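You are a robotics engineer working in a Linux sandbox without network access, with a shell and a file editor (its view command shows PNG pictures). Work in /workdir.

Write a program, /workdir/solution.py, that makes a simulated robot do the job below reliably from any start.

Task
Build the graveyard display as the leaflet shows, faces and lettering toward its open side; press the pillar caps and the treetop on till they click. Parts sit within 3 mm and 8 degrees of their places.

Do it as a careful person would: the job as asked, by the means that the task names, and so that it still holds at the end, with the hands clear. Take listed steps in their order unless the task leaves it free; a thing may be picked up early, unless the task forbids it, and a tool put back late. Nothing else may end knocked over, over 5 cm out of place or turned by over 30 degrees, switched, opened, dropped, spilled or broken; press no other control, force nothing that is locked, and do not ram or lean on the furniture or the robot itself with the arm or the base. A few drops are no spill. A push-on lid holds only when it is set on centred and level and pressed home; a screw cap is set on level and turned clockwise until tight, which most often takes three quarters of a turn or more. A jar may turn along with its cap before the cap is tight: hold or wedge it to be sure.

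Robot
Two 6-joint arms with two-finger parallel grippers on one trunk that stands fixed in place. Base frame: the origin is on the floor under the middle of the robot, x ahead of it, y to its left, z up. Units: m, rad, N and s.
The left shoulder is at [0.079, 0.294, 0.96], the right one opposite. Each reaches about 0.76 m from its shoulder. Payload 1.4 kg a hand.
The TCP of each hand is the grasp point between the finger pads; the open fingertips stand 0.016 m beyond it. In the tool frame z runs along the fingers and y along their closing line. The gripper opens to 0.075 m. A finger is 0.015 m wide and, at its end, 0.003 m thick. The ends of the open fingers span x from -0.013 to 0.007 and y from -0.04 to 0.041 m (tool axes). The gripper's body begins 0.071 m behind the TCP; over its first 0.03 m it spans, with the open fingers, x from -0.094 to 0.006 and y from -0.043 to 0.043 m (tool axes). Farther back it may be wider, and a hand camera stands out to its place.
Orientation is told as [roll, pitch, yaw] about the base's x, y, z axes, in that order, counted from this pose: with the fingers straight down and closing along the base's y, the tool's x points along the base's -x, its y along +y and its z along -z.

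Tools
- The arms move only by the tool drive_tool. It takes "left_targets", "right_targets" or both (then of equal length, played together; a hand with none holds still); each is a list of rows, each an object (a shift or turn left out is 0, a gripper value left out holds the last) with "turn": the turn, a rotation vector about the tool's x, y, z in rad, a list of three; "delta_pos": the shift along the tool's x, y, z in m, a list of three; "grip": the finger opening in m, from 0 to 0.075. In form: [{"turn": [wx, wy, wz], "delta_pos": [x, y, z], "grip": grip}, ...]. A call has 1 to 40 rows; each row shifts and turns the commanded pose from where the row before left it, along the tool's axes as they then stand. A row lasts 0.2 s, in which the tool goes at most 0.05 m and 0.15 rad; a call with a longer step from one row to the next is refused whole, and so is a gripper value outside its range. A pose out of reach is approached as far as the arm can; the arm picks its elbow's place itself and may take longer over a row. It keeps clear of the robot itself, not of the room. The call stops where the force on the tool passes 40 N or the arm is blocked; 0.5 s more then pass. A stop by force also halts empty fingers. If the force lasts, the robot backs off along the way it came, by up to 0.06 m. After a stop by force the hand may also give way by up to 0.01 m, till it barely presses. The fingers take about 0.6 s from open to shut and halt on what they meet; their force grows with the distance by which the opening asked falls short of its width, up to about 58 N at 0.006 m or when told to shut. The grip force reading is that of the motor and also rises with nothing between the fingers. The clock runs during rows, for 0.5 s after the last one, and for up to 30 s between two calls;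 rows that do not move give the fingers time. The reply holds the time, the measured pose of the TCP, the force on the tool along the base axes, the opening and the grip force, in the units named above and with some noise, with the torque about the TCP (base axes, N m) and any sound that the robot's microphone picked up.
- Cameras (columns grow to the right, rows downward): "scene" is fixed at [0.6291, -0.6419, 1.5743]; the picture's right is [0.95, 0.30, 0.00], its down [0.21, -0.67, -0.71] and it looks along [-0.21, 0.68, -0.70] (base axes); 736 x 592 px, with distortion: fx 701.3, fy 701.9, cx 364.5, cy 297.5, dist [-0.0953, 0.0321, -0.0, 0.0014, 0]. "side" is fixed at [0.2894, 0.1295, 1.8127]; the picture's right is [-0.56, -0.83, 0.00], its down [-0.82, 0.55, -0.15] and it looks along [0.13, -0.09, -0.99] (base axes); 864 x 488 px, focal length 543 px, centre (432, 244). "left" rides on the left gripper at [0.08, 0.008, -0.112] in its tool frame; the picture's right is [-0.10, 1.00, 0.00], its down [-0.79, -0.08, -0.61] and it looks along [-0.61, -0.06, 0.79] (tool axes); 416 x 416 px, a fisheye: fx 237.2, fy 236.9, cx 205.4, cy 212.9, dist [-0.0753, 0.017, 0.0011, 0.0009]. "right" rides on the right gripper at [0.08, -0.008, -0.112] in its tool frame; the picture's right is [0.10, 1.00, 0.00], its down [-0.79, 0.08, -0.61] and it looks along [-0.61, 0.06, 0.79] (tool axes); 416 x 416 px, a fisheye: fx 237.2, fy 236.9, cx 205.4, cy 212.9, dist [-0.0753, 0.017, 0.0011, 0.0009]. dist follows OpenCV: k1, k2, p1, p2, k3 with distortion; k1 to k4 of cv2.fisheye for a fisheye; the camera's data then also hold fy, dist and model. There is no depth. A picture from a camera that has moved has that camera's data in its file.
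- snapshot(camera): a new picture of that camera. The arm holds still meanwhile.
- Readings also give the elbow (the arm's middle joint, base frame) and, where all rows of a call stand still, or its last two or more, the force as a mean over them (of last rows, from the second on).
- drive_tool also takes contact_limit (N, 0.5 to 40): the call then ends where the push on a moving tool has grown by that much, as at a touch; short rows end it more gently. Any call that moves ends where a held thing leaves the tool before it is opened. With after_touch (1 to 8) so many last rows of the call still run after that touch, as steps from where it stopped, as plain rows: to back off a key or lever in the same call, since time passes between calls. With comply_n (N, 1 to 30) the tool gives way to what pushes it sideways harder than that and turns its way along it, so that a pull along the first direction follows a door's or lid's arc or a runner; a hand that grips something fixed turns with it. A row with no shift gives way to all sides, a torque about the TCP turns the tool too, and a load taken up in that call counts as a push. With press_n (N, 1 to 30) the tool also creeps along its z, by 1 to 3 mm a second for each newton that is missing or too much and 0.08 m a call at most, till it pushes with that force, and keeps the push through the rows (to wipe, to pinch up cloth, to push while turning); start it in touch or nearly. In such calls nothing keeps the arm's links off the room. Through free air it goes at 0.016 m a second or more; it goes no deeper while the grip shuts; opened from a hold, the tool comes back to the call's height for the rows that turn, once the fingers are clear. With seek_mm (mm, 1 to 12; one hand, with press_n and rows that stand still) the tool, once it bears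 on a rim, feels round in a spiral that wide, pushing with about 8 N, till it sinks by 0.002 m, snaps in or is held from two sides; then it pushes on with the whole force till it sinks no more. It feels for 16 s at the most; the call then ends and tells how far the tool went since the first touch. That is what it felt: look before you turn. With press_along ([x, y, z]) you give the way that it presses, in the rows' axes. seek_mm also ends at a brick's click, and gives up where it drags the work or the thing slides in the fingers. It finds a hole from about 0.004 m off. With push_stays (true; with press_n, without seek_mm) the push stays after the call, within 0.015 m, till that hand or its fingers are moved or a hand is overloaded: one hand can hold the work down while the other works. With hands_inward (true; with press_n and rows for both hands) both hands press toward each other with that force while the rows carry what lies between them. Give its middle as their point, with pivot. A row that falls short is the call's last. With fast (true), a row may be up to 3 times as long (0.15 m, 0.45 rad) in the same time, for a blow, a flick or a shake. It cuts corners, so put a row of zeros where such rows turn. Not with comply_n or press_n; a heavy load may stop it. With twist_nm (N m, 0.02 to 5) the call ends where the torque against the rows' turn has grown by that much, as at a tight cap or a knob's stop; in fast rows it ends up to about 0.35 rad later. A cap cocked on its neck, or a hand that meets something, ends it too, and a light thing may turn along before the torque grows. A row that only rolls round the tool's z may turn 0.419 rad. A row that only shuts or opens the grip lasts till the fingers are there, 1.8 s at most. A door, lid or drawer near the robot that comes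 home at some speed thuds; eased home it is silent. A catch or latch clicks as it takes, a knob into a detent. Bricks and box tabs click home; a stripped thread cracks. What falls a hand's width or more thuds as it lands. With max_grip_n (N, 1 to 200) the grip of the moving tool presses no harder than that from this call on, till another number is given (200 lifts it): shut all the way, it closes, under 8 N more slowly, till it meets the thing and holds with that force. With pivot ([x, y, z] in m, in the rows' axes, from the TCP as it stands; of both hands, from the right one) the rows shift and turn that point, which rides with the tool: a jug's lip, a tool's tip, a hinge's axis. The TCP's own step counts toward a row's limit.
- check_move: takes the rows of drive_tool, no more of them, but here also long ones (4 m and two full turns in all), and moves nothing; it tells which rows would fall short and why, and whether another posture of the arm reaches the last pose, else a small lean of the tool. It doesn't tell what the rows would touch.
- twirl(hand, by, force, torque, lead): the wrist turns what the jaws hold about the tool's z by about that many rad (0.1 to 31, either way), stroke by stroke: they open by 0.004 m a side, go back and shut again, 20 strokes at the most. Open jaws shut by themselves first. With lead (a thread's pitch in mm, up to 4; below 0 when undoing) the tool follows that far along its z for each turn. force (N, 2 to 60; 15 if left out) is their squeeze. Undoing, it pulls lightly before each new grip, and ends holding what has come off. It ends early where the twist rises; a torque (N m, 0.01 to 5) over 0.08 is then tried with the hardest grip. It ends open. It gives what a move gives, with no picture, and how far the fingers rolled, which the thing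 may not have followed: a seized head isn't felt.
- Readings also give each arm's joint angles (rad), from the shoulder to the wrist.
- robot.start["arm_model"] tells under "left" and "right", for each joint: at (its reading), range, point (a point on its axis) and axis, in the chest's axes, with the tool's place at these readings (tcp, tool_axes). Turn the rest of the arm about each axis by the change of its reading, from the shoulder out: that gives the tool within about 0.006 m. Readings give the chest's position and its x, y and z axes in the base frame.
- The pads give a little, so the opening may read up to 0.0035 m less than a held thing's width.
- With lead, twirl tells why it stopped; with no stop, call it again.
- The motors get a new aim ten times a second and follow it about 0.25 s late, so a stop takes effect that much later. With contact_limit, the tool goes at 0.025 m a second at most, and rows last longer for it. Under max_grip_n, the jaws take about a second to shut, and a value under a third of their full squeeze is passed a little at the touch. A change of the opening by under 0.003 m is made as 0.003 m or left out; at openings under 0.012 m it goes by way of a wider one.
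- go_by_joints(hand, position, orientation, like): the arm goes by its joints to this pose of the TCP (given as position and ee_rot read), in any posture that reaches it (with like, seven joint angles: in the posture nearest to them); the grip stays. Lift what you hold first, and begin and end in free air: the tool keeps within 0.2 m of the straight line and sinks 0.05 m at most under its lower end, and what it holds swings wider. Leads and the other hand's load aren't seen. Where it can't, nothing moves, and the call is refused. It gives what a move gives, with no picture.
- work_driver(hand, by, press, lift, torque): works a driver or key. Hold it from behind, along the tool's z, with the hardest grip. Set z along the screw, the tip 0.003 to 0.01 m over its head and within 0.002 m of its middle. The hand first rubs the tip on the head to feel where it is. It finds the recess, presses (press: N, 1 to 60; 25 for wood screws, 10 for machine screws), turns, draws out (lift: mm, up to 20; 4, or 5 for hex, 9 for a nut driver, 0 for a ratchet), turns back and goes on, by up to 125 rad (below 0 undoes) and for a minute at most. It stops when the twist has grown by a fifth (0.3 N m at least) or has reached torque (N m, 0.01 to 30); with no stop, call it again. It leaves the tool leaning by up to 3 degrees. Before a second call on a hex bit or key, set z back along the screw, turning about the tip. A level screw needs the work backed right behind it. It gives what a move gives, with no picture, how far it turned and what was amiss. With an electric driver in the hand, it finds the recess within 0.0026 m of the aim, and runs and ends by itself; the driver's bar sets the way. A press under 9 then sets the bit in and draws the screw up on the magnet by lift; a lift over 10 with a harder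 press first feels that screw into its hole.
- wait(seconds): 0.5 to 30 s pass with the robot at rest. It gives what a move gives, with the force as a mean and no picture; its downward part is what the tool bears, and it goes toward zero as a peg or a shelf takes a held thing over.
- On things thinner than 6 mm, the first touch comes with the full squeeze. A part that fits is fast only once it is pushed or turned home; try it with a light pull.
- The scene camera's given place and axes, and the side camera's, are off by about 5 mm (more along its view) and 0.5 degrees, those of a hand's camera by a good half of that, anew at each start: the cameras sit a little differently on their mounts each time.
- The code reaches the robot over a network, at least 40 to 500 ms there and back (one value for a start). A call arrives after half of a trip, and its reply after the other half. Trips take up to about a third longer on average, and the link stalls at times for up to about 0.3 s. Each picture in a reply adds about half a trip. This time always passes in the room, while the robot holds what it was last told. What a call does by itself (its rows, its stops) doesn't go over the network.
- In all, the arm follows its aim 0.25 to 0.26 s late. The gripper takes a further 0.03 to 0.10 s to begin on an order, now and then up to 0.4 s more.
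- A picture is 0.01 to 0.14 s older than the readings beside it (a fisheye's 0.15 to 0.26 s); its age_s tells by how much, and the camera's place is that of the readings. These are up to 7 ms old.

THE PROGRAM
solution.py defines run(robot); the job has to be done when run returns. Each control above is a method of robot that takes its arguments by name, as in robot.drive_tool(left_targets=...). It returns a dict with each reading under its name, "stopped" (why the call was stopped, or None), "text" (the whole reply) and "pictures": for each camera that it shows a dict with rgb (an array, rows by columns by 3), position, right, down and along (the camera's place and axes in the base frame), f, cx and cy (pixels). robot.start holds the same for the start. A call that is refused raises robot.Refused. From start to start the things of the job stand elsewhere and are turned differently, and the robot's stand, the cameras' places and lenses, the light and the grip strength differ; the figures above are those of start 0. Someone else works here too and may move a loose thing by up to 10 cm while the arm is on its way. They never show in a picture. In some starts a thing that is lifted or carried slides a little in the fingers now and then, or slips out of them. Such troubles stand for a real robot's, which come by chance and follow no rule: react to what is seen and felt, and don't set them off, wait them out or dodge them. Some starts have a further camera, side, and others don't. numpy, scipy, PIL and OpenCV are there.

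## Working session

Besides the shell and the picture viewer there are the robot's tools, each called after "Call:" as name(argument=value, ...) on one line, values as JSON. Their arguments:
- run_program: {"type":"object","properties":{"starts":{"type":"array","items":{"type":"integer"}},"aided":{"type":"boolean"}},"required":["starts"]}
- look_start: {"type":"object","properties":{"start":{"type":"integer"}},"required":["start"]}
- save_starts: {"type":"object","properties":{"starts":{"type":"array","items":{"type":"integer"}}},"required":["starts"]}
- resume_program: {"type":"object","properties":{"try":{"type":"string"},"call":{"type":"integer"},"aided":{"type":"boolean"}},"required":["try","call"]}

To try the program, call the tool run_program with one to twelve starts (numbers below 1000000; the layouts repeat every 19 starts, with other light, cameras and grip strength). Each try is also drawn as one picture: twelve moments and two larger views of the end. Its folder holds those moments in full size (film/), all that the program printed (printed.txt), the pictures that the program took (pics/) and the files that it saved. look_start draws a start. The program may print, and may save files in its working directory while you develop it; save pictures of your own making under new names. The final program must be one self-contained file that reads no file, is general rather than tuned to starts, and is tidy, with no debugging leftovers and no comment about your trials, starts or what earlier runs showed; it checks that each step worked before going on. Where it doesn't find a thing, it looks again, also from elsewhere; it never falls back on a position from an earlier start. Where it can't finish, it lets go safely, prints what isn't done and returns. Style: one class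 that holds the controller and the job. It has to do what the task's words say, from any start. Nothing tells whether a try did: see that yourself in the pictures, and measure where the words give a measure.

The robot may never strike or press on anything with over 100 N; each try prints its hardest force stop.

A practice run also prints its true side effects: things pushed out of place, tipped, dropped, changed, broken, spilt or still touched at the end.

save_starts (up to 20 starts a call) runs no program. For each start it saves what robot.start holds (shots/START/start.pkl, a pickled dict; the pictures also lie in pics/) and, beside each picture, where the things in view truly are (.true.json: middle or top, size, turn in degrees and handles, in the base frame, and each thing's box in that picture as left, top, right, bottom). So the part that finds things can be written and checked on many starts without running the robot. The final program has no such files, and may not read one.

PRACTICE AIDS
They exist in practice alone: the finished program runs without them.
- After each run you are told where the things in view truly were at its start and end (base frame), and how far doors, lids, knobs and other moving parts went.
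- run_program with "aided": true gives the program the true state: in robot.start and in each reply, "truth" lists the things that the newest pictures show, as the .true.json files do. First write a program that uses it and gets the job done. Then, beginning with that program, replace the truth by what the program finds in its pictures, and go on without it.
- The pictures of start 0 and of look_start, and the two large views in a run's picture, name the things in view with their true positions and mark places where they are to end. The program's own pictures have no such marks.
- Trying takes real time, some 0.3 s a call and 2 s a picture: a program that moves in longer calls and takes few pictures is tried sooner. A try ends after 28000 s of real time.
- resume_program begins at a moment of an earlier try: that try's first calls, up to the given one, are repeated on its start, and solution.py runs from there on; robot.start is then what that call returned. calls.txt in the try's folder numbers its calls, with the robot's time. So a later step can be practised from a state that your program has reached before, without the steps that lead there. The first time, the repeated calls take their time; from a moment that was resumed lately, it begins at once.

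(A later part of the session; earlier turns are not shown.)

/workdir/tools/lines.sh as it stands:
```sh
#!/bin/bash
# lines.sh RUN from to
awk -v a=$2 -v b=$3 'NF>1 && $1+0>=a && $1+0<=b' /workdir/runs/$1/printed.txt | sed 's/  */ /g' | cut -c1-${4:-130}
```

View /workdir/tmp/b.png

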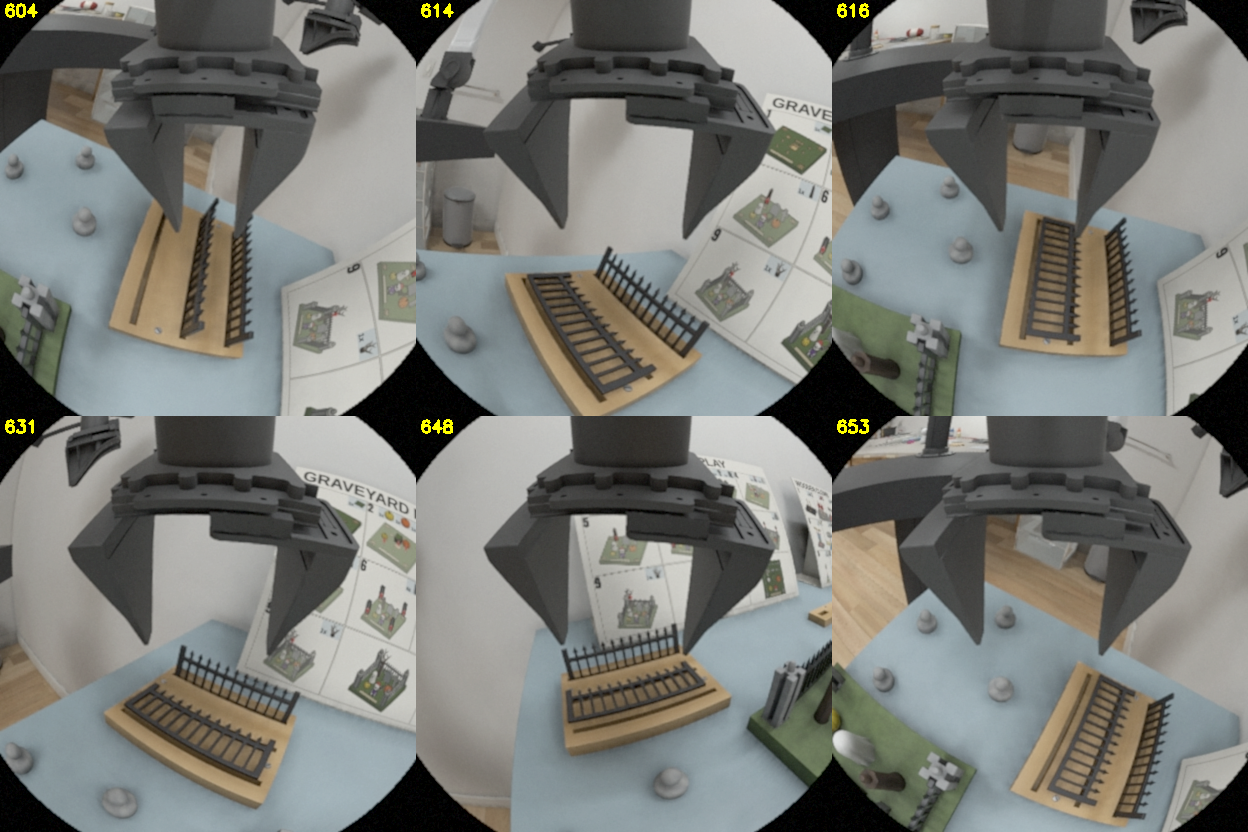

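```bash
cd /workdir && for r in runs/04[457]_*; do awk -v r=$r '/PLAN/{p=$0} / grip /{g=$0} / pull /{if(p!=q){print ""; sub(/ +/," ",p); printf "%s %s |%s|", substr(r,6), substr(p,index(p,"cpu")+6,100), g; q=p} printf " %s:%s:%s,%s,%s",$3,$4,$5,$6,$7} /left the tool|blocked/{if(p==q) printf " !%s", ($0~/left the tool/?"LEFT":"BLOCK")}' $r/printed.txt; done | sed 's/  */ /g; s/\.00:/:/g; s/0:\[/:/g; s/cost [0-9.]* to [a-z ]*tilts//; s/lean True//' | cut -c1-330
```

```text
044_start0 left fence [601.1 253.9] left  13 10 w4 z39  |385 grip 3.5 of 4.0, 19.1 N| 5:3.2:0.6,-0.2,3.9 6.50:3.2:11.2,-1.2,20.9
044_start0 right fence [639.3 253.3] left  28 20 w4 z39  |414 grip 6.1 of 4.0, 7.9 N| 5:4.8:-0.9,-0.5,1.2 6.50:4.5:-1.1,-0.7,5.6 8:3.5:31.6,-3.2,48.2
044_start10 back fence [607.9 242.5] left  33 30 w4 z39  |554 grip 4.0 of 4.0, 12.5 N| 5:4:[-0.1,-1.3,3.1 6.50:3.8:8.4,-6.6,27.0
044_start10 left fence [646.0 241.3] left  22 10 w4 z39  |580 grip 5.3 of 4.0, 14.9 N| 5:5.3:0.8,-0.0,1.3 6.50:5.3:1.1,-0.1,2.2 8:5:[0.9,0.2,5.2 9.50:3.6:40.1,-3.4,59.5
044_start10 right fence [684.1 240.3] left  32 20 w4 z39  |608 grip 5.9 of 4.0, 17.2 N| 5:6.1:0.6,-0.3,1.8 6.50:3.6:29.2,-3.1,47.2
044_start14 back fence [617.2 257.9] left  33 30 w4 z39  |397 grip 3.8 of 4.0, 11.3 N| 5:3.8:0.1,0.2,1.6 6.50:3.6:0.5,-0.0,7.1 8:3.6:20.3,-3.0,36.5
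044_start14 left fence [655.3 258.1] left  22 10 w4 z39  |426 grip 5.7 of 4.0, 10.2 N| 5:4.9:-1.2,0.9,2.5 6.50:5.1:0.3,0.8,8.5 8:3.6:28.8,-1.5,46.0
044_start14 right fence [693.4 258.1] left  32 20 w4 z39  |453 grip 6.1 of 4.0, 13.7 N| 5:6.1:1.3,0.3,2.1 6.50:3.4:32.5,-0.6,51.0
044_start15 yellow pumpkin [695.7 -195.8] right  41 41 w23 z8  |84 grip 21.6 of 23.0, 13.6 N| 5:21.6:18.7,2.5,22.3
044_start15 back fence [603.3 168.3] left  31 30 w4 z39  |366 grip 3.7 of 4.0, 15.7 N| 5:3.7:0.4,-0.7,2.3 6.50:3.7:13.4,-3.6,21.0
044_start15 left fence [641.5 168.9] left  42 40 w4 z39  |391 grip 4.1 of 4.0, 13.1 N| 5:3.9:0.0,-0.3,0.9 6.50:3.9:0.2,-1.4,4.1 8:3.7:20.4,-7.4,38.1
044_start15 right fence [679.7 169.5] left  32 20 w4 z39  |418 grip 6.0 of 4.0, 12.6 N| 5:6:[0.3,-0.2,2.0 6.50:3.5:30.1,-5.9,43.3
044_start16 right fence [589.2 249.1] left  13 10 w4 z39  |451 grip 3.6 of 4.0, 16.1 N| 5:3.6:1.4,-0.2,3.4 6.50:3.6:16.1,-1.6,23.8
044_start4 right fence [589.5 350.0] left  13 10 w4 z39  |469 grip 3.5 of 4.0, 19.5 N| 5:3.5:0.7,-0.3,2.9 6.50:3.5:11.4,0.8,18.6
044_start4 treetop [627.1 -122.5] right cost 11.9 to [393.9 -19.0] tilts 35 35 w17 z6  |591 grip 16.6 of 17.0, 9.4 N| 5:16.6:14.1,4.9,13.6
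045_start100 headstone [716.5 -252.1] right  47 47 w10 z42  |191 grip 9.6 of 10.0, 12.2 N| 5:9.6:14.7,2.6,22.2
045_start100 left fence [593.6 215.8] left  13 10 w4 z39  |475 grip 3.6 of 4.0, 13.1 N| 5:3.6:0.8,0.3,3.6 6.50:3.6:9.5,-0.5,20.2
045_start100 right fence [631.9 216.4] left  33 30 w4 z39  |507 grip 4.0 of 4.0, 12.7 N| 5:4:[0.5,-0.4,2.5 6.50:4:[0.3,-0.9,2.9 8:3.6:26.3,-6.9,38.7
045_start101 headstone [659.8 -218.4] right cost 11.7 to [399.7 3.5] tilts 28 14 w10 z42  |206 grip 9.5 of 10.0, 29.0 N| 5:9.5:8.7,0.6,8.4 6.50:9.5:20.2,1.5,32.4
045_start101 left fence [608.8 300.7] left  13 10 w4 z39  |551 grip 3.6 of 4.0, 15.6 N| 5:3.6:1.1,-0.4,1.8 6.50:3.6:13.8,-0.3,23.1
045_start101 right fence [647.2 300.2] left  22 10 w4 z39  |582 grip 5.1 of 4.0, 11.1 N| 5:5.1:1.1,-0.4,1.4 6.50:5.3:1.9,-0.4,8.5 8:3.6:32.0,0.2,51.8
045_start102 cross [775.2 -137.2] right  65 63 w28 z42  |181 grip 28.9 of 28.0, 14.0 N| 5:28.9:15.8,2.8,41.3
045_start103 left fence [595.1 295.6] left  13 10 w4 z39  |405 grip 3.4 of 4.0, 20.8 N| 5:3.4:0.4,-0.0,2.3 6.50:3.4:8.5,-0.1,12.1
045_start103 right fence [633.4 295.0] left  17 10 w4 z39  |433 grip 3.6 of 4.0, 13.8 N| 5:3.6:0.5,-0.5,6.0 6.50:3.6:19.5,-0.5,29.5
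045_start106 left fence [594.9 253.5] left  13 10 w4 z39  |404 grip 3.5 of 4.0, 15.9 N| 5:3.5:0.2,0.0,3.8 6.50:3.5:7.4,-0.8,16.3
045_start106 right fence [632.9 253.4] left  24 20 w4 z39  |429 grip 4.0 of 4.0, 13.0 N| 5:3.9:0.3,0.0,1.1 6.50:3.9:0.5,0.6,3.3 8:3.7:22.8,-0.7,32.7
045_start108 treetop [506.6 -234.0] right cost 11.0 to [359.5 -195.1] tilts 19 20 w17 z6  |627 grip 16.5 of 17.0, 12.3 N| 5:16.5:8.1,1.2,5.8 6.50:16.5:14.9,1.8,17.5
045_start112 left fence [587.9 313.2] left  13 10 w4 z39  |452 grip 3.1 of 4.0, 60.4 N| 5:3.4:0.0,-0.2,2.1 6.50:3.4:7.9,-0.3,12.5
045_start112 right fence [626.1 313.6] left  17 10 w4 z39  |478 grip 4.0 of 4.0, 13.6 N| 5:4:[0.5,0.5,2.4 6.50:3.8:0.3,0.1,4.6 8:3.6:27.4,-0.2,38.1
047_start104 front right pillar [807.2 230.8] left cost 14.3 to [442.1 -237.2] tilts 70 61 w18 z49  |407 grip 17.9 of 18.0, 13.7 N| 2:17.5:5.8,0.2,14.0
047_start104 back fence [610.8 202.1] left  41 40 w4 z39  |445 grip 3.4 of 4.0, 23.7 N| 2:3.4:0.2,-0.1,0.8 3.50:3.4:0.5,-0.4,3.3 5:3.4:1.3,-1.4,9.0 6.50:3.4:12.8,-5.6,30.5
047_start104 left fence [648.9 201.9] left  28 20 w4 z39  |476 grip 5.6 of 4.0, 50.7 N| 2:5.6:0.4,0.0,1.3 3.50:5.4:0.6,0.4,2.0 5:5.4:0.6,0.0,2.5 6.50:5.4:0.7,-0.3,4.2 8:3.7:32.8,-5.7,48.8
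047_start104 right fence [687.1 201.8] left  39 30 w4 z39  |505 grip 7.8 of 4.0, 33.6 N| 2:7.5:0.2,0.1,1.9 3.50:7:[0.1,0.5,2.7 5:6.5:-0.2,0.6,3.4 !BLOCK 6.50:6:[-2.3,0.1,2.3 !BLOCK 8:5.4:-3.0,0.5,1.9 9.50:3.6:43.1,-7.5,73.6
047_start105 back fence [609.0 243.6] left  33 30 w4 z39  |401 grip 4.1 of 4.0, 15.2 N| 2:4.1:-0.0,-0.1,0.2 3.50:3.8:-0.0,-0.6,0.3 5:3.8:-0.2,-1.0,0.7 6.50:3.6:-0.2,-0.9,5.2 8:3.6:13.8,-7.5,42.5
047_start105 left fence [647.1 242.6] left  22 10 w4 z39  |430 grip 5.3 of 4.0, 11.9 N| 2:5:[-0.4,0.1,0.7 3.50:5:[-0.1,0.3,1.2 5:5:[0.0,0.5,1.2 6.50:5:[0.3,0.3,6.4 8:3.6:33.0,-2.7,49.7
047_start105 right fence [685.3 241.7] left  32 20 w4 z39  |461 grip 7.4 of 4.0, 35.3 N| 2:7.2:-0.0,-0.0,1.4 3.50:7:[0.3,0.1,2.2 5:6.7:-0.5,0.3,2.4 6.50:6:[-0.2,0.1,4.1 8:6:[-0.1,-0.4,8.7 9.50:3.6:45.4,-3.7,81.7
047_start113 right fence [586.9 253.8] left  21 20 w4 z39  |416 grip 3.4 of 4.0, 10.6 N| 2:3.6:0.1,-0.0,0.2 3.50:3.6:0.4,0.3,2.8 5:3.6:0.8,0.2,5.1 6.50:3.6:9.5,-0.6,19.1
047_start121 cross [773.2 -137.7] right  62 51 w8 z51  |174 grip 17.7 of 8.0, 9.6 N| 2:16.8:-0.4,-0.1,1.5 3.50:16.1:-0.5,-0.2,3.6 !BLOCK 5:15.8:-1.6,-2.0,1.4 !LEFT
047_start121 cross [773.2 -137.6] right  62 51 w8 z51  |185 grip 16.9 of 8.0, 12.2 N| 2:16.2:-0.4,-0.1,0.7 !LEFT
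047_start121 cross [778.5 -139.3] right  65 64 w28 z42  |202 grip 29.5 of 28.0, 13.5 N| 2:29.5:0.7,-0.5,1.6 3.50:29.5:8.4,1.3,15.5
047_start121 trunk [811.3 -176.1] right cost 12.0 to [571.0 -229.4] tilts 75 74 w6 z64  |399 grip 4.6 of 5.6, 41.5 N| 2:5.1:4.1,-0.0,10.4 3.50:5.1:10.5,1.1,44.7
047_start121 left fence [491.0 142.1] right  28 10 w4 z39  |607 grip 6.1 of 4.0, 19.9 N| 2:6.1:0.4,0.3,1.3 3.50:6:[0.6,-0.0,2.0 5:6:[0.4,0.3,2.2 6.50:6.3:2.0,1.4,11.3 !LEFT
047_start121 left fence [463.9 115.1] right  17 10 w4 z39  |622 grip 0.0 of 4.0, 38.6 N| 2::3.1,3.2,4.3 3.50::7.1,6.9,9.8 5::14.3,15.3,33.9
047_start121 left fence [463.9 115.2] right  36 30 w4 z39  |640 grip 0.0 of 4.0, 38.7 N| 2::5.6,5.0,8.6 3.50::9.1,9.3,19.2
047_start121 left fence [491.1 142.1] right  26 0 w4 z39  |659 grip 0.0 of 4.0, 37.5 N| 2::5.0,5.0,6.4 3.50::11.0,11.3,19.6
047_start121 left fence [463.9 115.2] right  24 20 w4 z39  |672 grip 0.0 of 4.0, 9.4 N| 2::2.4,2.7,0.2 3.50::8.4,8.8,14.3
047_start121 left fence [464.0 115.2] right  24 20 w4 z39  |684 grip 0.0 of 4.0, 11.2 N| 2::4.4,4.7,4.3 3.50::9.2,10.1,18.9
047_start121 left fence [464.0 115.2] right  36 30 w4 z39  |701 grip 0.0 of 4.0, 24.2 N| 2::4.5,3.9,5.1 3.50::9.8,10.0,21.7
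047_start121 left fence [464.0 115.3] right  17 10 w4 z39  |723 grip 0.0 of 4.0, 2.6 N| 2::5.3,4.8,7.7 3.50::8.1,7.8,19.3
047_start121 left fence [464.0 115.3] right  28 20 w4 z39  |737 grip 0.0 of 4.0, 30.3 N| 2::4.8,4.4,4.7 3.50::8.3,8.1,11.9 5::14.4,14.6,30.1
047_start121 left fence [464.0 115.3] right  17 10 w4 z39  |754 grip 0.0 of 4.0, 10.2 N| 2::3.0,2.8,3.8 3.50::7.8,7.3,11.3 5::13.4,12.4,28.0
047_start121 left fence [464.0 115.3] right  20 0 w4 z39  |776 grip 0.0 of 4.0, 16.5 N| 2::4.6,4.5,5.5 3.50::9.3,9.2,14.9
047_start121 left fence [464.0 115.3] right  20 0 w4 z39  |789 grip 0.0 of 4.0, 28.7 N| 2::3.8,3.5,3.3 3.50::10.0,9.4,13.6
047_start121 left fence [491.1 142.2] right  32 20 w4 z39  |803 grip 0.0 of 4.0, 38.8 N| 2::4.4,3.7,4.8 3.50::12.8,10.9,19.5
047_start121 left fence [450.2 125.6] right  17 10 w4 z39  |832 grip 0.0 of 4.0, 19.6 N| 2::6.0,6.0,8.0 3.50::9.0,9.5,16.1
047_start121 left fence [491.1 142.2] right  28 10 w4 z39  |845 grip 0.0 of 4.0, 0.0 N| 2::5.2,5.7,7.0 3.50::12.1,13.3,22.7
047_start121 left fence [464.0 115.3] right  17 10 w4 z39  |863 grip 0.0 of 4.0, 6.0 N| 2::5.1,5.0,9.3 3.50::9.6,9.8,23.6
047_start121 left fence [464.0 115.4] right  28 20 w4 z39  |881 grip 0.0 of 4.0, 4.2 N| 2::5.0,4.2,4.0 3.50::10.4,9.6,14.4
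047_start127 treetop [505.8 -232.2] right cost 14.3 to [359.5 -193.4] tilts 22 22 w17 z6  |519 grip 16.4 of 17.0, 8.9 N| 2:16.4:1.5,0.3,0.9 3.50:16.4:6.5,1.0,4.2 5:16.4:11.9,1.8,12.8
047_start140 cross [772.8 -139.4] right  63 53 w8 z51  |158 grip 15.0 of 8.0, 12.4 N| 2:14.7:0.3,-0.2,1.1 3.50:14.7:0.4,-0.3,2.4 !BLOCK 5:14.3:-0.3,-1.6,0.4 !LEFT
047_start140 cross [782.5 -142.9] right  65 65 w28 z42  |178 grip 29.0 of 28.0, 13.4 N| 2:29:[3.2,-0.1,6.0 3.50:29:[11.7,2.0,29.0
047_start140 cross [394.1 52.7] right cost 23.3 to [616.0 -244.9] tilts 0 7 w28 z42  |219 grip 27.3 of 28.0, 12.8 N| 2:27.3:-0.7,0.5,0.7 3.50:27.3:0.0,2.0,2.2 5:27.3:0.8,3.4,6.3 6.50:27.3:3.1,6.9,16.3
047_start140 cross [610.8 -244.8] right cost 20.2 to [612.7 -273.4] tilts 47 43 w28 z42  |237 grip 27.6 of 28.0, 11.8 N| 2:27.6:3.8,0.3,2.3 3.50:27.6:10.7,0.7,9.5 5:27.6:21.3,0.6,29.5 !LEFT
047_start140 cross [680.5 -286.9] right cost 19.1 to [612.7 -273.4] tilts 38 52 w28 z42  |254 grip 28.3 of 28.0, 10.8 N| 2:28.3:4.8,0.7,3.6 3.50:28.3:14.8,1.9,16.5
047_start140 trunk [811.7 -177.5] right cost 12.3 to [577.9 -238.4] tilts 75 74 w6 z64  |411 grip 5.3 of 5.6, 12.2 N| 2:5.3:7.3,1.5,28.2
047_start140 left fence [490.3 140.2] right  28 10 w4 z39  |607 grip 5.9 of 4.0, 24.1 N| 2:5.9:0.2,-0.4,0.8 3.50:5.9:0.7,0.3,2.0 5:5.9:0.6,0.2,2.4 6.50:6.3:1.7,1.2,8.9 8:3.2:28.0,29.3,64.3
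047_start140 right fence [517.5 167.2] right  37 20 w4 z39  |639 grip 8.4 of 4.0, 19.2 N| 2:7.3:-1.5,-1.5,1.2 3.50:7.3:-1.5,-2.0,0.9 5:7:[-0.8,-1.8,1.8 6.50:6.6:0.5,-0.0,11.6 !LEFT
047_start140 right fence [463.3 113.3] right  36 30 w4 z39  |657 grip 0.0 of 4.0, 38.3 N| 2::2.1,2.2,0.6 3.50::6.8,7.6,8.4 5::12.5,14.9,28.3
047_start140 right fence [517.4 167.3] right  37 20 w4 z39  |671 grip 0.0 of 4.0, 10.0 N| 2::5.8,5.3,5.6 3.50::11.7,11.8,22.6
047_start140 right fence [517.4 167.2] right  33 10 w4 z39  |691 grip 0.0 of 4.0, 9.2 N| 2::5.1,4.4,4.9 3.50::11.4,11.4,22.1
047_start140 right fence [517.4 167.2] right  33 10 w4 z39  |704 grip 0.0 of 4.0, 0.6 N| 2::4.9,5.3,4.8 3.50::11.1,11.9,23.1
047_start140 right fence [517.4 167.2] right  33 10 w4 z39  |732 grip 0.0 of 4.0, 19.0 N| 2::5.6,5.8,8.1 3.50::11.6,12.8,26.2
047_start140 right fence [517.5 167.2] right  33 10 w4 z39  |772 grip 0.0 of 4.0, 8.6 N| 2::6.5,6.1,6.9 3.50::13.3,13.0,29.0
047_start142 front right pillar [805.7 228.9] left cost 21.3 to [440.8 -240.0] tilts 71 63 w18 z49  |412 grip 17.5 of 18.0, 7.7 N| 2:17.5:5.4,0.2,11.2 3.50:17.5:12.0,0.0,33.9
047_start142 back fence [609.6 199.3] left  41 40 w4 z39  |471 grip 3.5 of 4.0, 15.6 N| 2:3.5:-0.3,-0.1,0.3 3.50:3.5:0.4,-1.6,8.3 5:3.5:7.6,-4.6,19.9
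047_start142 left fence [647.7 199.1] left  28 20 w4 z39  |497 grip 5.4 of 4.0, 9.8 N| 2:5.1:-1.0,0.3,0.9 3.50:4.3:-1.7,0.5,3.3 5:4.3:-1.7,0.2,8.3 6.50:3.8:26.5,-4.8,39.7
047_start142 right fence [685.8 199.0] left  39 30 w4 z39  |524 grip 11.6 of 4.0, 12.1 N| 2:6.5:-7.6,0.1,1.4 3.50:6.2:-7.6,-0.2,3.8 5:6.2:-7.0,0.2,5.4 !BLOCK 6.50:4.1:-12.5,0.1,4.9 !BLOCK 8:4.1:-13.9,-0.3,5.6 9.50:3.5:46.7,-7.5,77.6
047_start159 cross [773.5 -137.1] right  61 54 w28 z42  |180 grip 29.3 of 28.0, 11.8 N| 2:29.3:1.7,-0.4,2.4 3.50:29.3:9.8,1.0,20.8
047_start159 trunk [811.9 -175.6] right cost 10.4 to [571.4 -229.9] tilts 74 74 w6 z64  |478 grip 5.2 of 5.6, 12.8 N| 2:5.2:3.0,1.5,9.2 3.50:5.2:10.0,1.4,43.5
047_start159 trunk [625.6 -185.3] right cost 23.4 to [571.1 -265.5] tilts 17 17 w14 z40  |517 grip 13.6 of 14.0, 12.0 N| 2:13.6:8.1,1.6,14.3
047_start99 right fence [587.8 351.8] left  13 10 w4 z39  |472 grip 3.1 of 4.0, 59.1 N| 2:3.5:0.1,0.1,1.4 3.50:3.5:0.5,0.2,2.5 5:3.5:1.4,0.7,9.4 6.50:3.5:13.1,1.2,26.4
```

```bash
cd /workdir && tools/lines.sh 047_start159 170 222 130; echo ...; tools/lines.sh 047_start159 262 290 130; echo ...; tools/lines.sh 047_start159 356 400 130
```

```text
170 try [-0.2 0.1 -6.6] aside [0.0 0.0] F 1.0
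172 mound q0.25 s1.1 b1.00 held [1.3 0.0 28.0]
172 down [0.6 0.3 0.2] aside [0.0 0.0] F 5.13
175 plinth q0.12 s0.9 b0.84 
175 mound q0.21 s0.5 b0.62 
175 PLACED mound [-0.0 -0.1 -0.0 0.0 0.1 0.4] True
175 PLAN t380 cpu33 cross [773.5 -137.1] right cost 6.4 to cross tilts 61 54 w28 z42 lean True
177 cross q0.12 s2.0 b0.33 
179 landed [1.0 -0.4 -1.2 0.2 -0.3 -0.1] [-3.7 -0.1 0.5]
180 grip 29.3 of 28.0, 11.8 N
181 pull 2.00 29.30 [1.7 -0.4 2.4 0.1 -1.0 -0.2]
182 pull 3.50 29.30 [9.8 1.0 20.8 0.7 -3.7 -0.3]
185 cross q0.27 s6.1 b1.00 held [29.4 0.0 32.6]
185 PLAN t400 cpu34 cross [774.7 -139.1] right cost 14.7 to [395.0 18.2] tilts 61 61 w30 z39 lean False
187 cross q0.41 s4.8 b1.00 held [26.9 16.4 25.7]
191 cross q0.30 s3.4 b0.31 
191 PLAN t415 cpu35 cross [393.9 16.2] right cost 0.9 to cross tilts 20 20 w28 z42 lean False
193 cross q0.20 s3.3 b0.53 
195 landed [-1.5 -0.3 -0.5 -0.1 0.2 -0.0] [-0.7 -1.7 0.8]
196 grip 27.3 of 28.0, 50.0 N
198 cross q0.25 s3.6 b1.00 held [13.0 0.0 42.4]
200 cross q0.30 s3.7 b1.00 held [11.9 -0.5 42.5]
200 plinth q0.12 s1.1 b0.83 
202 hover [-0.9 0.9 6.4] aside [0.0 0.0] F -0.31
203 cross q0.27 s2.9 b1.00 held [11.4 -0.2 42.5]
203 plinth q0.13 s0.7 b0.82 
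205 hover [-0.7 -0.6 -0.1] aside [0.0 0.0] F -0.6
206 try [0.2 -0.2 -0.3] aside [0.0 0.0] F 3.7
209 hover [0.9 -0.8 1.1] aside [0.2 0.2] F -0.2
210 try [1.8 -0.5 -0.5] aside [0.2 0.2] F 4.7
213 hover [1.0 -0.6 0.8] aside [0.0 0.5] F 0.1
214 try [1.2 0.0 -0.2] aside [0.0 0.5] F 5.6
217 hover [0.3 0.7 0.3] aside [0.0 0.5] F -0.1
218 try [0.4 0.4 -0.4] aside [0.0 0.5] F 5.2
221 hover [-0.5 -0.2 0.8] aside [-0.5 0.0] F 1.7
222 try [1.0 0.4 -0.1] aside [-0.5 0.0] F 6.2
...
263 hover [-0.2 -0.7 0.9] aside [-0.5 -1.2] F -0.2
264 try [0.7 -0.4 -0.1] aside [-0.5 -1.2] F 4.8
267 hover [0.2 1.3 0.2] aside [-0.8 1.0] F 0.6
268 try [0.4 1.3 -0.2] aside [-0.8 1.0] F 6.0
269 TROUBLE the cross does not go in
270 PLAN t544 cpu37 aside cross [540.3 -85.4] right cost 3.3 to [395.1 18.2] tilts 20 20 w28 z41 lean False
272 cross q0.23 s2.2 b1.00 held [11.2 -0.1 42.3]
276 cross q0.16 s2.8 b0.52 
276 PLAN t552 cpu38 cross [395.8 19.1] right cost 0.9 to cross tilts 20 20 w28 z42 lean False
278 cross q0.12 s3.0 b0.35 
280 landed [1.1 1.8 0.3 0.2 0.0 0.2] [-0.2 -0.5 0.8]
283 landed [0.9 0.6 1.3 0.4 -0.2 0.1] [-0.7 -1.6 1.2]
284 grip 28.1 of 28.0, 50.2 N
286 cross q0.18 s2.3 b1.00 held [15.5 0.0 50.2]
288 cross q0.20 s4.5 b1.00 held [15.2 -0.3 50.2]
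288 plinth q0.12 s0.7 b0.83 
290 hover [-0.8 -1.2 6.4] aside [0.0 0.0] F -0.21
...
356 TROUBLE the cross does not go in
357 PLAN t680 cpu40 aside cross [541.4 -86.6] right cost 3.3 to [395.2 18.2] tilts 20 21 w29 z41 lean False
359 cross q0.16 s1.9 b1.00 held [14.8 -0.3 50.0]
363 cross q0.07 s2.7 b0.62 
363 PLAN t689 cpu41 cross [394.5 18.6] right cost 1.1 to cross tilts 30 30 w28 z42 lean False
365 cross q0.08 s0.6 b0.45 
367 landed [1.5 -0.7 0.4 0.1 0.0 -0.0] [-0.8 -1.3 1.7]
368 grip 27.3 of 28.0, 49.9 N
370 cross q0.12 s1.8 b1.00 held [19.0 0.0 40.3]
372 cross q0.13 s1.8 b1.00 held [18.6 0.6 40.0]
372 plinth q0.11 s4.2 b0.81 
374 hover [-0.8 0.0 6.7] aside [0.0 0.0] F 0.38
375 cross q0.13 s1.0 b1.00 held [18.2 0.9 40.0]
375 plinth q0.14 s3.7 b0.80 
377 hover [0.3 -0.1 -0.1] aside [0.0 0.0] F -0.7
378 try [1.7 0.5 -6.9] aside [0.0 0.0] F 1.7
380 cross q0.14 s1.3 b1.00 held [18.5 1.0 40.0]
380 down [2.1 0.3 -0.3] aside [0.0 0.0] F 3.26
383 plinth q0.14 s1.0 b0.81 
383 cross q0.11 s1.8 b0.53 
383 PLACED cross [0.2 0.2 0.2 -0.7 0.4 -1.0] True
386 plinth q0.19 s1.6 b0.70 
386 rack q0.30 s1.3 b0.28 
386 headstone q0.05 s0.6 b0.76 
386 signs headstone 0 0.00 -0.21
388 rack q0.24 s1.0 b0.50 
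388 headstone q0.05 s1.9 b0.65 
388 signs headstone 0 0.00 -0.61
388 headstone q0.05 s0.7 b0.66 
388 FACED headstone 112.52
388 PLAN t740 cpu44 headstone [565.4 165.1] left cost 3.6 to [394.9 18.1] tilts 20 20 w10 z42 lean False
390 headstone q0.05 s0.5 b0.80 
392 landed [-1.3 0.4 -2.1 0.2 0.4 -0.3] [0.3 0.2 0.2]
395 landed [-1.9 -0.0 -1.2 -0.1 0.7 0.0] [-1.4 0.3 1.3]
396 grip 9.3 of 10.0, 50.1 N
398 headstone q0.10 s1.5 b1.00 held [12.9 -0.0 48.9]
400 headstone q0.10 s1.0 b1.00 held [12.3 0.5 48.8]
```

```bash
cd /workdir && tools/lines.sh 047_start159 470 570 150; grep -c "left the tool" runs/04[457]_*/printed.txt | grep -v ":0"
```

```text
470 ghost q0.18 s1.2 b1.00 held [0.6 0.0 30.4]
470 down [0.4 -1.1 -0.0] aside [0.0 0.0] F 3.71
473 plinth q0.17 s1.2 b0.66 
473 ghost q0.12 s0.6 b0.66 
473 PLACED ghost [-0.0 -0.1 0.0 -0.0 -0.4 -0.2] True
473 PLAN t910 cpu54 trunk [811.9 -175.6] right cost 10.4 to [571.4 -229.9] tilts 74 74 w6 z64 lean True
475 trunk q0.18 s0.9 b0.32 
477 landed [-0.6 -1.4 0.6 -0.2 -0.3 -0.1] [-2.8 -1.2 0.6]
478 grip 5.2 of 5.6, 12.8 N
479 pull 2.00 5.20 [3.0 1.5 9.2 0.4 -2.0 0.1]
480 pull 3.50 5.20 [10.0 1.4 43.5 1.0 -5.7 -0.2]
483 trunk q0.46 s7.4 b1.00 held [70.6 -0.0 28.1]
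483 PLAN t932 cpu55 trunk [771.8 -200.0] right cost 1.1 DUMP [596.2 -261.1 762.1]
485 trunk q0.58 s3.9 b1.00 held [73.9 -3.9 -19.0]
489 trunk q0.35 s3.3 b0.59 
489 PLAN t944 cpu56 trunk [565.8 -208.7] right cost 13.6 to [579.4 -195.6] tilts 6 10 w14 z26 lean False
492 trunk q0.35 s5.2 b0.57 
494 landed [0.4 0.8 0.1 0.2 -0.1 -0.1] [-2.4 -0.3 0.9]
495 grip 0.0 of 14.0, 38.5 N
497 TROUBLE the fingers did not get the trunk
498 PLAN t964 cpu57 trunk [580.6 -212.3] right cost 10.8 to [578.5 -195.3] tilts 17 17 w14 z54 lean False
501 trunk q0.40 s7.2 b0.68 
501 TROUBLE there is no room for the hand
505 plinth q0.11 s2.7 b0.84 
505 stand q0.21 s1.5 b0.55 
508 plinth q0.17 s1.2 b0.66 
508 rack q0.41 s1.0 b0.09 
508 stand q0.14 s2.8 b0.52 
511 plinth q0.19 s1.7 b0.65 
511 stand q0.19 s1.4 b0.63 
511 FOUND trunk [625.6 -185.3 747.5] up [1.0 0.0 0.0] yaw 110 [1792.5 2672.3 2027.2] 
511 PLAN t1002 cpu61 trunk [625.6 -185.3] right cost 23.4 to [571.1 -265.5] tilts 17 17 w14 z40 lean True
514 trunk q0.11 s0.6 b0.75 
516 landed [-0.3 0.8 1.1 0.2 0.2 0.0] [-0.1 0.0 0.8]
517 grip 13.6 of 14.0, 12.0 N
518 pull 2.00 13.60 [8.1 1.6 14.3 0.3 -1.7 -0.0]
521 trunk q0.21 s1.1 b1.00 held [-40.8 -0.0 -0.0]
524 trunk q0.21 s0.4 b1.00 held [-41.5 0.6 -0.2]
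528 trunk q0.12 s2.1 b0.67 
528 PLAN t1047 cpu82 trunk [570.2 -265.6] right cost 10.4 to [425.5 35.5] tilts 2 2 w14 z26 lean False
530 trunk q0.13 s1.5 b0.61 
532 landed [-0.1 0.9 -0.2 -0.0 0.1 -0.1] [-2.1 1.1 0.1]
533 grip 13.9 of 14.0, 49.9 N
535 trunk q0.22 s1.3 b1.00 held [-27.3 -0.0 9.0]
537 trunk q0.15 s0.3 b1.00 held [-26.8 -0.0 9.5]
541 trunk q0.13 s1.7 b0.62 
541 PLAN t1090 cpu83 trunk [423.4 35.0] right cost 4.9 to trunk tilts 51 40 w14 z40 lean False
543 trunk q0.31 s3.4 b0.70 
543 TROUBLE there is no room for the hand
545 PLAN t1100 cpu84 trunk [424.7 34.3] left cost 11.0 to trunk tilts 22 70 w14 z54 lean False
548 trunk q0.09 s1.4 b0.66 
550 landed [-0.6 0.3 1.4 0.2 -0.0 0.1] [-1.2 -1.2 3.0]
551 grip 12.2 of 14.0, 50.5 N
553 trunk q0.12 s1.3 b1.00 held [49.5 -0.0 30.2]
556 trunk q0.23 s0.4 b1.00 held [50.0 0.1 30.8]
556 TROUBLE the trunk's place is not in sight
559 plinth q0.13 s3.8 b0.53 
559 stand q0.08 s1.4 b0.53 
559 opinion yellow pumpkin q0.21 s1.1 b0.76 [0.4 -0.1 nan -2.1 -1.6 nan]
559 opinion orange pumpkin q0.43 s0.7 b0.70 [nan -0.5 0.3 -0.5 -0.7 nan]
559 opinion mound q0.20 s3.0 b0.52 [nan 1.1 nan 4.1 4.1 2.3]
559 opinion cross q0.15 s0.7 b0.41 [nan nan -1.0 0.2 1.1 0.9]
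559 opinion headstone q0.09 s2.0 b0.42 [nan -0.0 -1.0 -0.5 3.9 0.3]
559 opinion doll q0.34 s1.1 b0.36 [nan 0.1 0.0 -0.3 -0.1 4.6]
559 opinion ghost q0.08 s0.5 b0.62 [-0.1 -0.4 nan -0.2 -0.0 -0.6]
561 plinth q0.18 s3.0 b0.47 
561 opinion yellow pumpkin q0.25 s1.7 b0.80 [0.5 0.2 0.7 3.1 -3.0 nan]
561 opinion mound q0.17 s0.9 b0.55 [0.0 nan 0.0 -0.6 -0.7 -3.3]
561 opinion cross q0.15 s1.1 b0.08 [0.3 nan -0.1 0.3 0.4 3.8]
561 opinion headstone q0.15 s1.4 b0.33 [0.8 nan -0.4 -1.7 -0.4 3.4]
561 opinion doll q0.49 s0.4 b0.48 [nan 0.2 0.4 0.0 -0.4 1.1]
561 opinion ghost q0.08 s0.8 b0.71 [-0.3 nan -0.2 -1.6 0.7 0.7]
564 plinth q0.15 s1.3 b0.48 
564 rack q0.41 s0.7 b0.13 
564 opinion yellow pumpkin q0.38 s0.5 b0.63 [nan -0.2 -0.2 0.1 nan nan]
564 opinion orange pumpkin q0.26 s0.7 b0.87 [0.2 -0.5 nan -1.3 -0.4 nan]
564 opinion mound q0.34 s2.9 b0.53 [nan -0.1 -1.4 0.3 -5.2 -1.8]
564 opinion cross q0.13 s1.3 b0.40 [-0.3 1.2 -0.3 1.4 0.0 2.1]
564 opinion headstone q0.15 s1.1 b0.50 [0.9 0.4 -0.3 -0.1 -1.2 -0.7]
564 opinion ghost q0.10 s0.9 b0.52 [nan -0.2 0.0 -0.1 -1.4 -2.3]
566 plinth q0.18 s1.0 b0.61 
566 rack q0.48 s1.2 b0.20 
566 opinion yellow pumpkin q0.28 s1.1 b0.78 [nan 0.1 nan -1.3 2.8 nan]
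566 opinion orange pumpkin q0.59 s0.7 b0.90 [-0.2 0.2 nan 1.5 0.7 nan]
566 opinion mound q0.33 s1.4 b0.57 [-0.7 -0.1 nan 0.2 2.2 -0.9]
566 opinion cross q0.18 s1.0 b0.47 [-0.2 0.9 nan 1.2 0.0 2.0]
566 opinion headstone q0.15 s1.0 b0.53 [0.6 0.5 nan -0.2 -0.9 0.1]
566 opinion doll q0.65 s0.8 b0.39 [0.3 0.3 nan 0.6 0.1 -2.7]
566 opinion ghost q0.10 s0.4 b0.63 [nan -0.2 nan -0.5 -0.6 -0.4]
566 PLACED ghost [-0.1 -0.3 0.0 -0.3 -0.4 -0.6] True 4 4
566 PLACED doll [0.1 0.1 0.0 0.1 0.1 0.2] True 3 3
566 PLACED headstone [0.7 0.3 -0.4 -0.2 -0.5 0.4] True 4 4
566 PLACED cross [0.1 1.1 0.0 -0.4 0.4 1.0] True 4 4
566 PLACED mound [-0.0 -0.1 -0.0 -0.0 -0.4 -0.5] True 4 4
566 PLACED orange pumpkin [-0.3 -0.4 0.3 0.0 -0.2 -0.0] True 3 3
566 PLACED yellow pumpkin [0.5 0.1 0.2 -0.2 -0.6 0.0] True 4 4
566 PLAN t1167 cpu90 trunk [238.9 448.6] left cost 7.5 to trunk tilts 15 70 w13 z55 lean False
567 ! None ['left hand out of reach, approached as far as the arm can: row 34 (row 34: the arm would meet the other arm; short by 0.021 m and 0.122 ra
567 TROUBLE the arm did not get through
568 PLAN t1182 cpu95 aside trunk [484.0 14.1] left cost 1.7 to [425.6 35.7] tilts 60 20 w13 z55 lean False
568 TROUBLE no clear route
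569 PLAN t1190 cpu101 aside trunk [478.9 20.8] left cost 1.7 to [425.6 35.7] tilts 59 20 w13 z55 lean False
569 TROUBLE no clear route
570 PLAN t1195 cpu105 trunk [476.7 25.7] left cost 7.5 to trunk tilts 58 70 w13 z55 lean False
runs/044_start16/printed.txt:1
runs/044_start3/printed.txt:1
runs/045_start102/printed.txt:1
runs/047_start121/printed.txt:3
runs/047_start140/printed.txt:3
```

```bash
cd /workdir && tools/lines.sh 047_start99 245 252 150; echo ...; tools/lines.sh 047_start99 388 396 150; echo ...; tools/lines.sh 047_start99 573 670 130 | grep -v -E "opinion|PLACED .* [0-9] [0-9]$"
```

```text
247 plinth q0.15 s1.3 b0.68 
247 ghost q0.09 s0.5 b0.68 
247 PLACED ghost [-0.0 -0.1 0.0 0.1 -0.3 0.0] True
247 PLAN t547 cpu46 trunk [549.8 -98.9] left cost 1.5 to trunk tilts 40 40 w14 z54 lean False
249 trunk q0.19 s3.2 b0.60 
249 GAP cap [631.9 -1.7 744.1] -298/371
251 landed [-0.1 -0.3 -0.4 0.1 -0.2 0.2] [-1.7 1.4 0.3]
252 grip 12.4 of 14.0, 59.1 N
...
388 plinth q0.15 s1.0 b0.58 
388 pillar q0.12 s1.4 b0.49 
388 PLACED front left pillar [0.0 -0.2 0.0 -0.1 -0.2 -1.6] True
388 PLAN t854 cpu75 front right pillar [619.5 280.8] left cost 1.1 to front right pillar tilts 30 30 w18 z49 lean False
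390 pillar q0.13 s1.1 b0.68 
392 landed [-2.4 0.1 -6.6 -0.1 0.6 0.3] [3.2 0.1 -0.1]
393 TROUBLE the fingers do not get to the pillar
394 PLAN t866 cpu76 front right pillar [619.3 279.3] left cost 1.2 to front right pillar tilts 30 30 w18 z49 lean False
396 pillar q0.09 s0.6 b0.48 
...
575 plinth q0.27 s2.6 b0.45 
575 cap q0.06 s1.1 b0.60 
575 PLACED front left cap [0.2 -0.1 0.0 0.6 0.8 -0.0] True
575 TROUBLE no way to move the cap
575 PLAN t1213 cpu107 front right cap:treetop [627.4 -121.7] right cost 3.3 to [369.8 -100.1] tilts 36 36 w17 z6 lean False
578 treetop q0.28 s0.7 b0.71 
580 landed [0.2 0.1 1.0 0.0 0.0 0.2] [-2.1 -0.5 0.8]
581 grip 16.0 of 17.0, 59.1 N
583 treetop q0.35 s1.9 b1.00 held [5.5 -0.0 8.1]
585 treetop q0.49 s1.6 b1.00 held [5.2 0.1 7.0]
589 treetop q0.30 s0.9 b0.81 
589 PLAN t1246 cpu109 front right cap [646.4 -98.8] right cost 6.8 to [381.8 23.9] tilts 40 40 w23 z7 lean False
591 cap q0.04 s3.6 b-0.91 
591 TROUBLE the cap is not where it was
595 plinth q0.53 s2.3 b0.52 
595 stand q0.16 s1.1 b0.80 
597 stand q0.10 s1.1 b0.91 
599 plinth q0.53 s1.7 b0.58 
599 stand q0.15 s1.5 b0.88 
601 plinth q0.45 s2.6 b0.49 
601 stand q0.09 s1.5 b0.84 
603 plinth q0.47 s1.2 b0.52 
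603 stand q0.14 s1.3 b0.79 
605 plinth q0.34 s3.8 b0.36 
605 stand q0.12 s1.4 b0.54 
607 plinth q0.51 s2.2 b0.55 
607 stand q0.13 s2.4 b0.87 
609 stand q0.11 s0.8 b0.91 
609 FOUND cap [368.6 -65.1 740.0] up [0.0 0.0 1.0] yaw 0 [160.6 742.8 499.8] 
609 PLAN t1306 cpu116 front right cap [368.6 -65.1] left cost 5.6 to front right cap tilts 20 20 w23 z7 lean False
612 cap q0.44 s2.8 b-0.23 
612 TROUBLE the cap is not where it was
616 stand q0.10 s1.7 b0.68 
618 plinth q0.38 s1.9 b0.50 
618 stand q0.11 s1.5 b0.60 
620 stand q0.11 s1.2 b0.60 
622 stand q0.10 s1.2 b0.82 
624 plinth q0.29 s1.7 b0.55 
624 stand q0.17 s0.5 b0.42 
626 stand q0.09 s0.6 b0.81 
628 plinth q0.22 s2.4 b0.51 
628 stand q0.14 s1.2 b0.67 
631 plinth q0.43 s1.4 b0.51 
631 stand q0.12 s1.0 b0.86 
633 plinth q0.42 s2.9 b0.50 
633 stand q0.12 s2.0 b0.88 
635 plinth q0.28 s2.2 b0.42 
635 rack q0.37 s0.8 b0.52 
635 stand q0.13 s0.7 b0.52 
637 plinth q0.29 s2.2 b0.47 
637 stand q0.08 s1.3 b0.70 
639 plinth q0.41 s0.9 b0.49 
639 stand q0.10 s1.4 b0.89 
642 plinth q0.36 s2.1 b0.43 
642 rack q0.15 s1.0 b0.85 
644 plinth q0.30 s2.1 b0.45 
644 rack q0.13 s1.8 b0.75 
646 plinth q0.23 s1.6 b0.46 
646 rack q0.21 s0.8 b0.66 
646 stand q0.20 s0.9 b0.56 
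646 FOUND cap [531.9 454.7 753.2] up [0.0 0.5 -0.9] yaw 99 [323.4 469.4 418.3] 
646 PLAN t1418 cpu130 front right cap [531.9 454.7] left cost 12.4 to [376.6 32.7] tilts 12 45 w23 z7 lean False
648 cap q0.23 s3.4 b0.59 
648 TROUBLE there is no room for the hand
652 plinth q0.59 s1.4 b0.49 
652 rack q0.15 s1.3 b0.80 
654 rack q0.11 s1.3 b0.92 
656 plinth q0.51 s1.5 b0.40 
656 rack q0.13 s1.3 b0.77 
656 FOUND cap [534.5 459.0 740.0] up [0.0 0.0 1.0] yaw 33 [1698.7 2257.3 1918.9] 
656 PLAN t1444 cpu132 front right cap [534.5 459.0] left cost 3.3 to front right cap tilts 20 20 w23 z7 lean False
658 cap q0.06 s0.3 b0.83 
660 landed [-1.2 -1.1 -0.0 -0.2 0.3 -0.1] [-2.2 -0.4 0.1]
661 grip 21.5 of 23.4, 58.7 N
663 cap q0.12 s0.7 b1.00 held [1.8 0.0 20.5]
665 cap q0.09 s0.6 b1.00 held [2.2 -0.0 20.5]
665 plinth q0.26 s1.5 b0.39 
665 pillar q0.10 s0.9 b0.59 
667 hover [-0.7 0.0 7.0] aside [0.0 0.0] F -0.1
668 cap q0.10 s0.6 b1.00 held [2.3 0.0 20.5]
668 plinth q0.29 s1.5 b0.41 
668 pillar q0.13 s1.6 b0.63 
670 hover [-0.6 0.2 1.0] aside [0.0 0.0] F -0.2
```

```bash
cd /workdir && tools/lines.sh 047_start140 284 312 150; echo ...; tools/lines.sh 047_start121 439 462 150; echo ...;  tools/lines.sh 047_start121 512 520 250; echo; tools/lines.sh 047_start142 404 452 130 | grep -v -E "opinion|PLACED .* [0-9] [0-9]$"
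```

```text
285 plinth q0.09 s0.8 b0.80 
285 cross q0.06 s1.7 b0.45 
285 PLACED cross [0.2 0.1 0.2 0.8 1.7 -1.2] True
287 plinth q0.06 s1.9 b0.84 
287 rack q0.24 s1.0 b0.01 
287 headstone q0.06 s1.3 b0.46 
287 signs headstone 180 0.00 -0.61
287 headstone q0.07 s0.3 b0.49 
287 FACED headstone 111.08
287 PLAN t622 cpu54 headstone [565.9 164.0] left cost 3.6 to [394.5 16.9] tilts 20 20 w10 z42 lean False
289 lag [-3.0 -3.8 4.6 -8.4 2.9 -2.2] s34
290 headstone q0.08 s2.2 b0.86 
292 landed [-0.7 5.6 -4.2 0.9 0.2 -0.1] [-0.2 0.4 1.4]
293 lag [-1.9 -4.3 4.3 -13.1 1.7 -0.3] s34
293 TROUBLE the fingers do not get to the headstone
294 PLAN t643 cpu55 headstone [565.1 163.3] left cost 3.8 to [394.5 16.9] tilts 30 30 w10 z42 lean False
295 lag [-1.3 -4.1 3.5 -9.4 -4.3 0.6] s26
296 headstone q0.14 s3.7 b0.93 
298 ! None ['the left forearm leant on something, up to 4 N']
298 landed [9.3 2.9 8.9 -0.0 -1.9 0.0] [-3.7 0.9 2.9]
299 lag [0.1 -1.6 2.1 -9.2 10.6 6.2] s27
299 TROUBLE the fingers do not get to the headstone
301 lag [-1.1 -4.3 6.7 -8.2 -8.1 0.8] s31
302 rack q0.23 s1.0 b0.22 
304 plinth q0.21 s1.8 b0.68 
304 rack q0.41 s1.1 b0.29 
306 plinth q0.18 s1.1 b0.70 
306 rack q0.32 s0.7 b0.17 
306 FOUND headstone [572.2 153.4 740.0] up [0.0 0.0 1.0] yaw -63 [2383.1 3253.1 2971.2] 
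308 rack q0.24 s0.6 b0.42 
308 stand q0.14 s1.4 b0.63 
308 headstone q0.06 s1.4 b0.55 
308 signs headstone 180 0.00 -0.43
308 headstone q0.08 s1.2 b0.55 
308 FACED headstone 107.84
308 PLAN t678 cpu59 headstone [573.8 154.1] left cost 4.1 to [394.5 16.9] tilts 20 20 w30 z34 lean False
309 lag [-2.2 -3.4 3.3 -10.6 6.4 -0.9] s30
310 headstone q0.06 s1.2 b0.63 
312 landed [-2.0 3.4 -4.9 0.5 0.6 -0.1] [-0.7 0.3 0.8]
...
439 plinth q0.15 s2.8 b0.51 
439 stand q0.10 s1.7 b0.75 
439 opinion yellow pumpkin q0.43 s1.9 b0.33 [-0.1 nan 1.3 nan -0.5 nan]
439 opinion orange pumpkin q0.42 s1.3 b0.66 [0.4 nan 0.1 3.5 1.3 nan]
439 opinion cross q0.10 s0.8 b0.32 [0.7 -0.2 0.3 -0.1 -1.1 0.1]
439 opinion headstone q0.12 s2.6 b0.55 [1.1 nan 1.8 -3.0 -1.1 2.0]
439 opinion doll q0.36 s0.8 b0.22 [0.3 nan 0.1 0.2 -0.7 2.8]
439 opinion ghost q0.11 s0.9 b0.23 [-0.0 nan 1.2 -0.1 0.4 1.6]
439 opinion trunk q0.09 s1.4 b0.70 [0.9 nan nan 0.3 -0.9 nan]
439 PLACED trunk [0.1 -0.1 -1.1 0.9 1.1 -0.2] True 4 4
439 PLACED ghost [0.1 0.2 0.8 -0.8 0.6 -0.5] True 4 4
439 PLACED doll [0.1 0.5 0.1 0.2 -0.1 2.9] True 4 4
439 PLACED headstone [0.7 0.6 0.2 0.1 0.1 0.4] True 4 4
439 PLACED cross [0.1 0.1 0.4 -0.5 0.3 0.3] True 4 4
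439 PLACED mound [0.1 -0.1 -0.7 -1.3 1.4 -0.1] True 3 3
439 PLACED orange pumpkin [-0.2 0.0 0.3 0.6 1.8 -0.1] True 4 4
439 PLACED yellow pumpkin [-0.1 -0.4 0.8 0.0 -0.4 0.0] True 3 3
439 PLAN t1043 cpu98 back left pillar [350.8 56.4] left cost 0.8 to back left pillar tilts 20 20 w18 z49 lean False
441 pillar q0.64 s7.6 b0.39 
443 landed [-2.9 1.2 -1.1 0.3 0.3 -0.2] [-0.7 1.7 1.1]
446 landed [0.1 -0.6 0.4 -0.2 0.1 0.0] [0.0 1.1 1.4]
447 grip 0.0 of 18.0, 38.4 N
449 TROUBLE the fingers did not get the pillar
450 PLAN t1066 cpu100 back left pillar [377.8 106.0] left cost 0.9 to back left pillar tilts 20 20 w18 z49 lean False
452 pillar q0.09 s1.0 b0.67 
454 landed [-1.5 0.3 0.1 -0.1 -0.0 -0.0] [-0.6 0.0 0.0]
455 grip 17.3 of 18.0, 49.4 N
457 pillar q0.18 s1.0 b1.00 held [15.9 -0.0 55.8]
459 pillar q0.15 s0.6 b1.00 held [15.2 0.4 56.0]
459 plinth q0.20 s2.8 b0.47 
461 hover [-2.1 1.4 5.4] aside [0.0 0.0] F 0.01
462 pillar q0.14 s1.0 b1.00 held [15.4 0.4 55.9]
462 plinth q0.19 s2.7 b0.49 
...
512 plinth q0.21 s1.2 b0.51 
512 pillar q0.19 s1.5 b0.56 
512 PLACED front left pillar [0.1 -0.1 0.3 0.3 0.9 -0.6] True
512 PLAN t1187 cpu106 front right pillar [355.6 65.3] right cost 3.5 to front right pillar tilts 13 30 w18 z24 lean False
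515 pillar q0.35 s5.4 b-0.05 
515 TROUBLE there is no room for the hand
516 ! None ['right hand out of reach, approached as far as the arm can: row 2 (row 2: joint 4 at its end (1 is at the shoulder); short by 0.011 m and 0.0 rad)']
518 plinth q0.23 s1.9 b0.52 
518 rack q0.26 s1.4 b0.16 
520 plinth q0.07 s1.8 b0.60 
520 rack q0.27 s2.0 b0.18 

406 plinth q0.17 s1.6 b0.55 
406 pillar q0.09 s1.5 b0.49 
406 PLACED front left pillar [0.1 0.2 0.2 -0.1 -0.1 0.0] True
406 TROUBLE no way to move the pillar
407 PLAN t866 cpu65 front right pillar [805.7 228.9] left cost 21.3 to [440.8 -240.0] tilts 71 63 w18 z49 lean True
409 pillar q0.13 s2.3 b0.31 
411 landed [0.4 0.9 0.0 0.2 -0.4 -0.1] [-2.3 0.2 0.3]
412 grip 17.5 of 18.0, 7.7 N
413 pull 2.00 17.50 [5.4 0.2 11.2 0.1 -2.5 0.1]
414 pull 3.50 17.50 [12.0 0.0 33.9 0.3 -5.5 -0.1]
417 pillar q0.09 s3.8 b1.00 held [43.4 0.0 35.6]
417 PLAN t887 cpu66 front right pillar [822.4 240.2] left cost 6.9 to front right pillar tilts 71 60 w18 z50 lean False
420 pillar q0.25 s3.9 b1.00 held [45.1 -0.8 35.3]
420 plinth q0.19 s1.0 b0.60 
422 hover [-1.2 1.0 5.3] aside [0.0 0.0] F 0.39
423 pillar q0.29 s3.4 b1.00 held [47.5 -0.9 32.4]
423 TROUBLE the front right pillar's place is not in sight
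426 plinth q0.13 s1.2 b0.50 
426 stand q0.10 s1.4 b0.54 
428 plinth q0.16 s1.2 b0.56 
428 rack q0.26 s0.9 b0.13 
428 stand q0.07 s0.9 b0.47 
430 plinth q0.11 s2.0 b0.55 
430 stand q0.10 s1.8 b0.67 
433 plinth q0.16 s2.7 b0.37 
433 rack q0.42 s1.0 b0.20 
433 PLAN t944 cpu75 front right pillar [241.2 448.9] left cost 3.6 to [440.8 -240.0] tilts 15 66 w18 z52 lean False
433 TROUBLE no clear route
433 PLAN t944 cpu80 aside pillar [241.2 448.9] left cost 1.1 to [482.9 209.8] tilts 15 66 w18 z52 lean False
435 pillar q0.24 s2.6 b1.00 held [48.2 -0.9 31.6]
439 pillar q0.23 s1.1 b0.52 
439 PLAN t962 cpu81 front right pillar [480.2 209.3] left cost 1.1 to front right pillar tilts 20 20 w18 z37 lean False
442 pillar q0.07 s1.7 b0.65 
444 landed [2.0 0.1 0.7 -0.2 -0.3 -0.1] [-2.8 -0.6 0.0]
447 landed [-3.0 0.8 1.9 -0.0 0.0 -0.1] [-0.5 0.9 0.8]
450 landed [1.3 0.2 0.5 0.2 -0.1 0.1] [-1.1 -0.1 -0.4]
451 grip 17.3 of 18.0, 59.5 N
```

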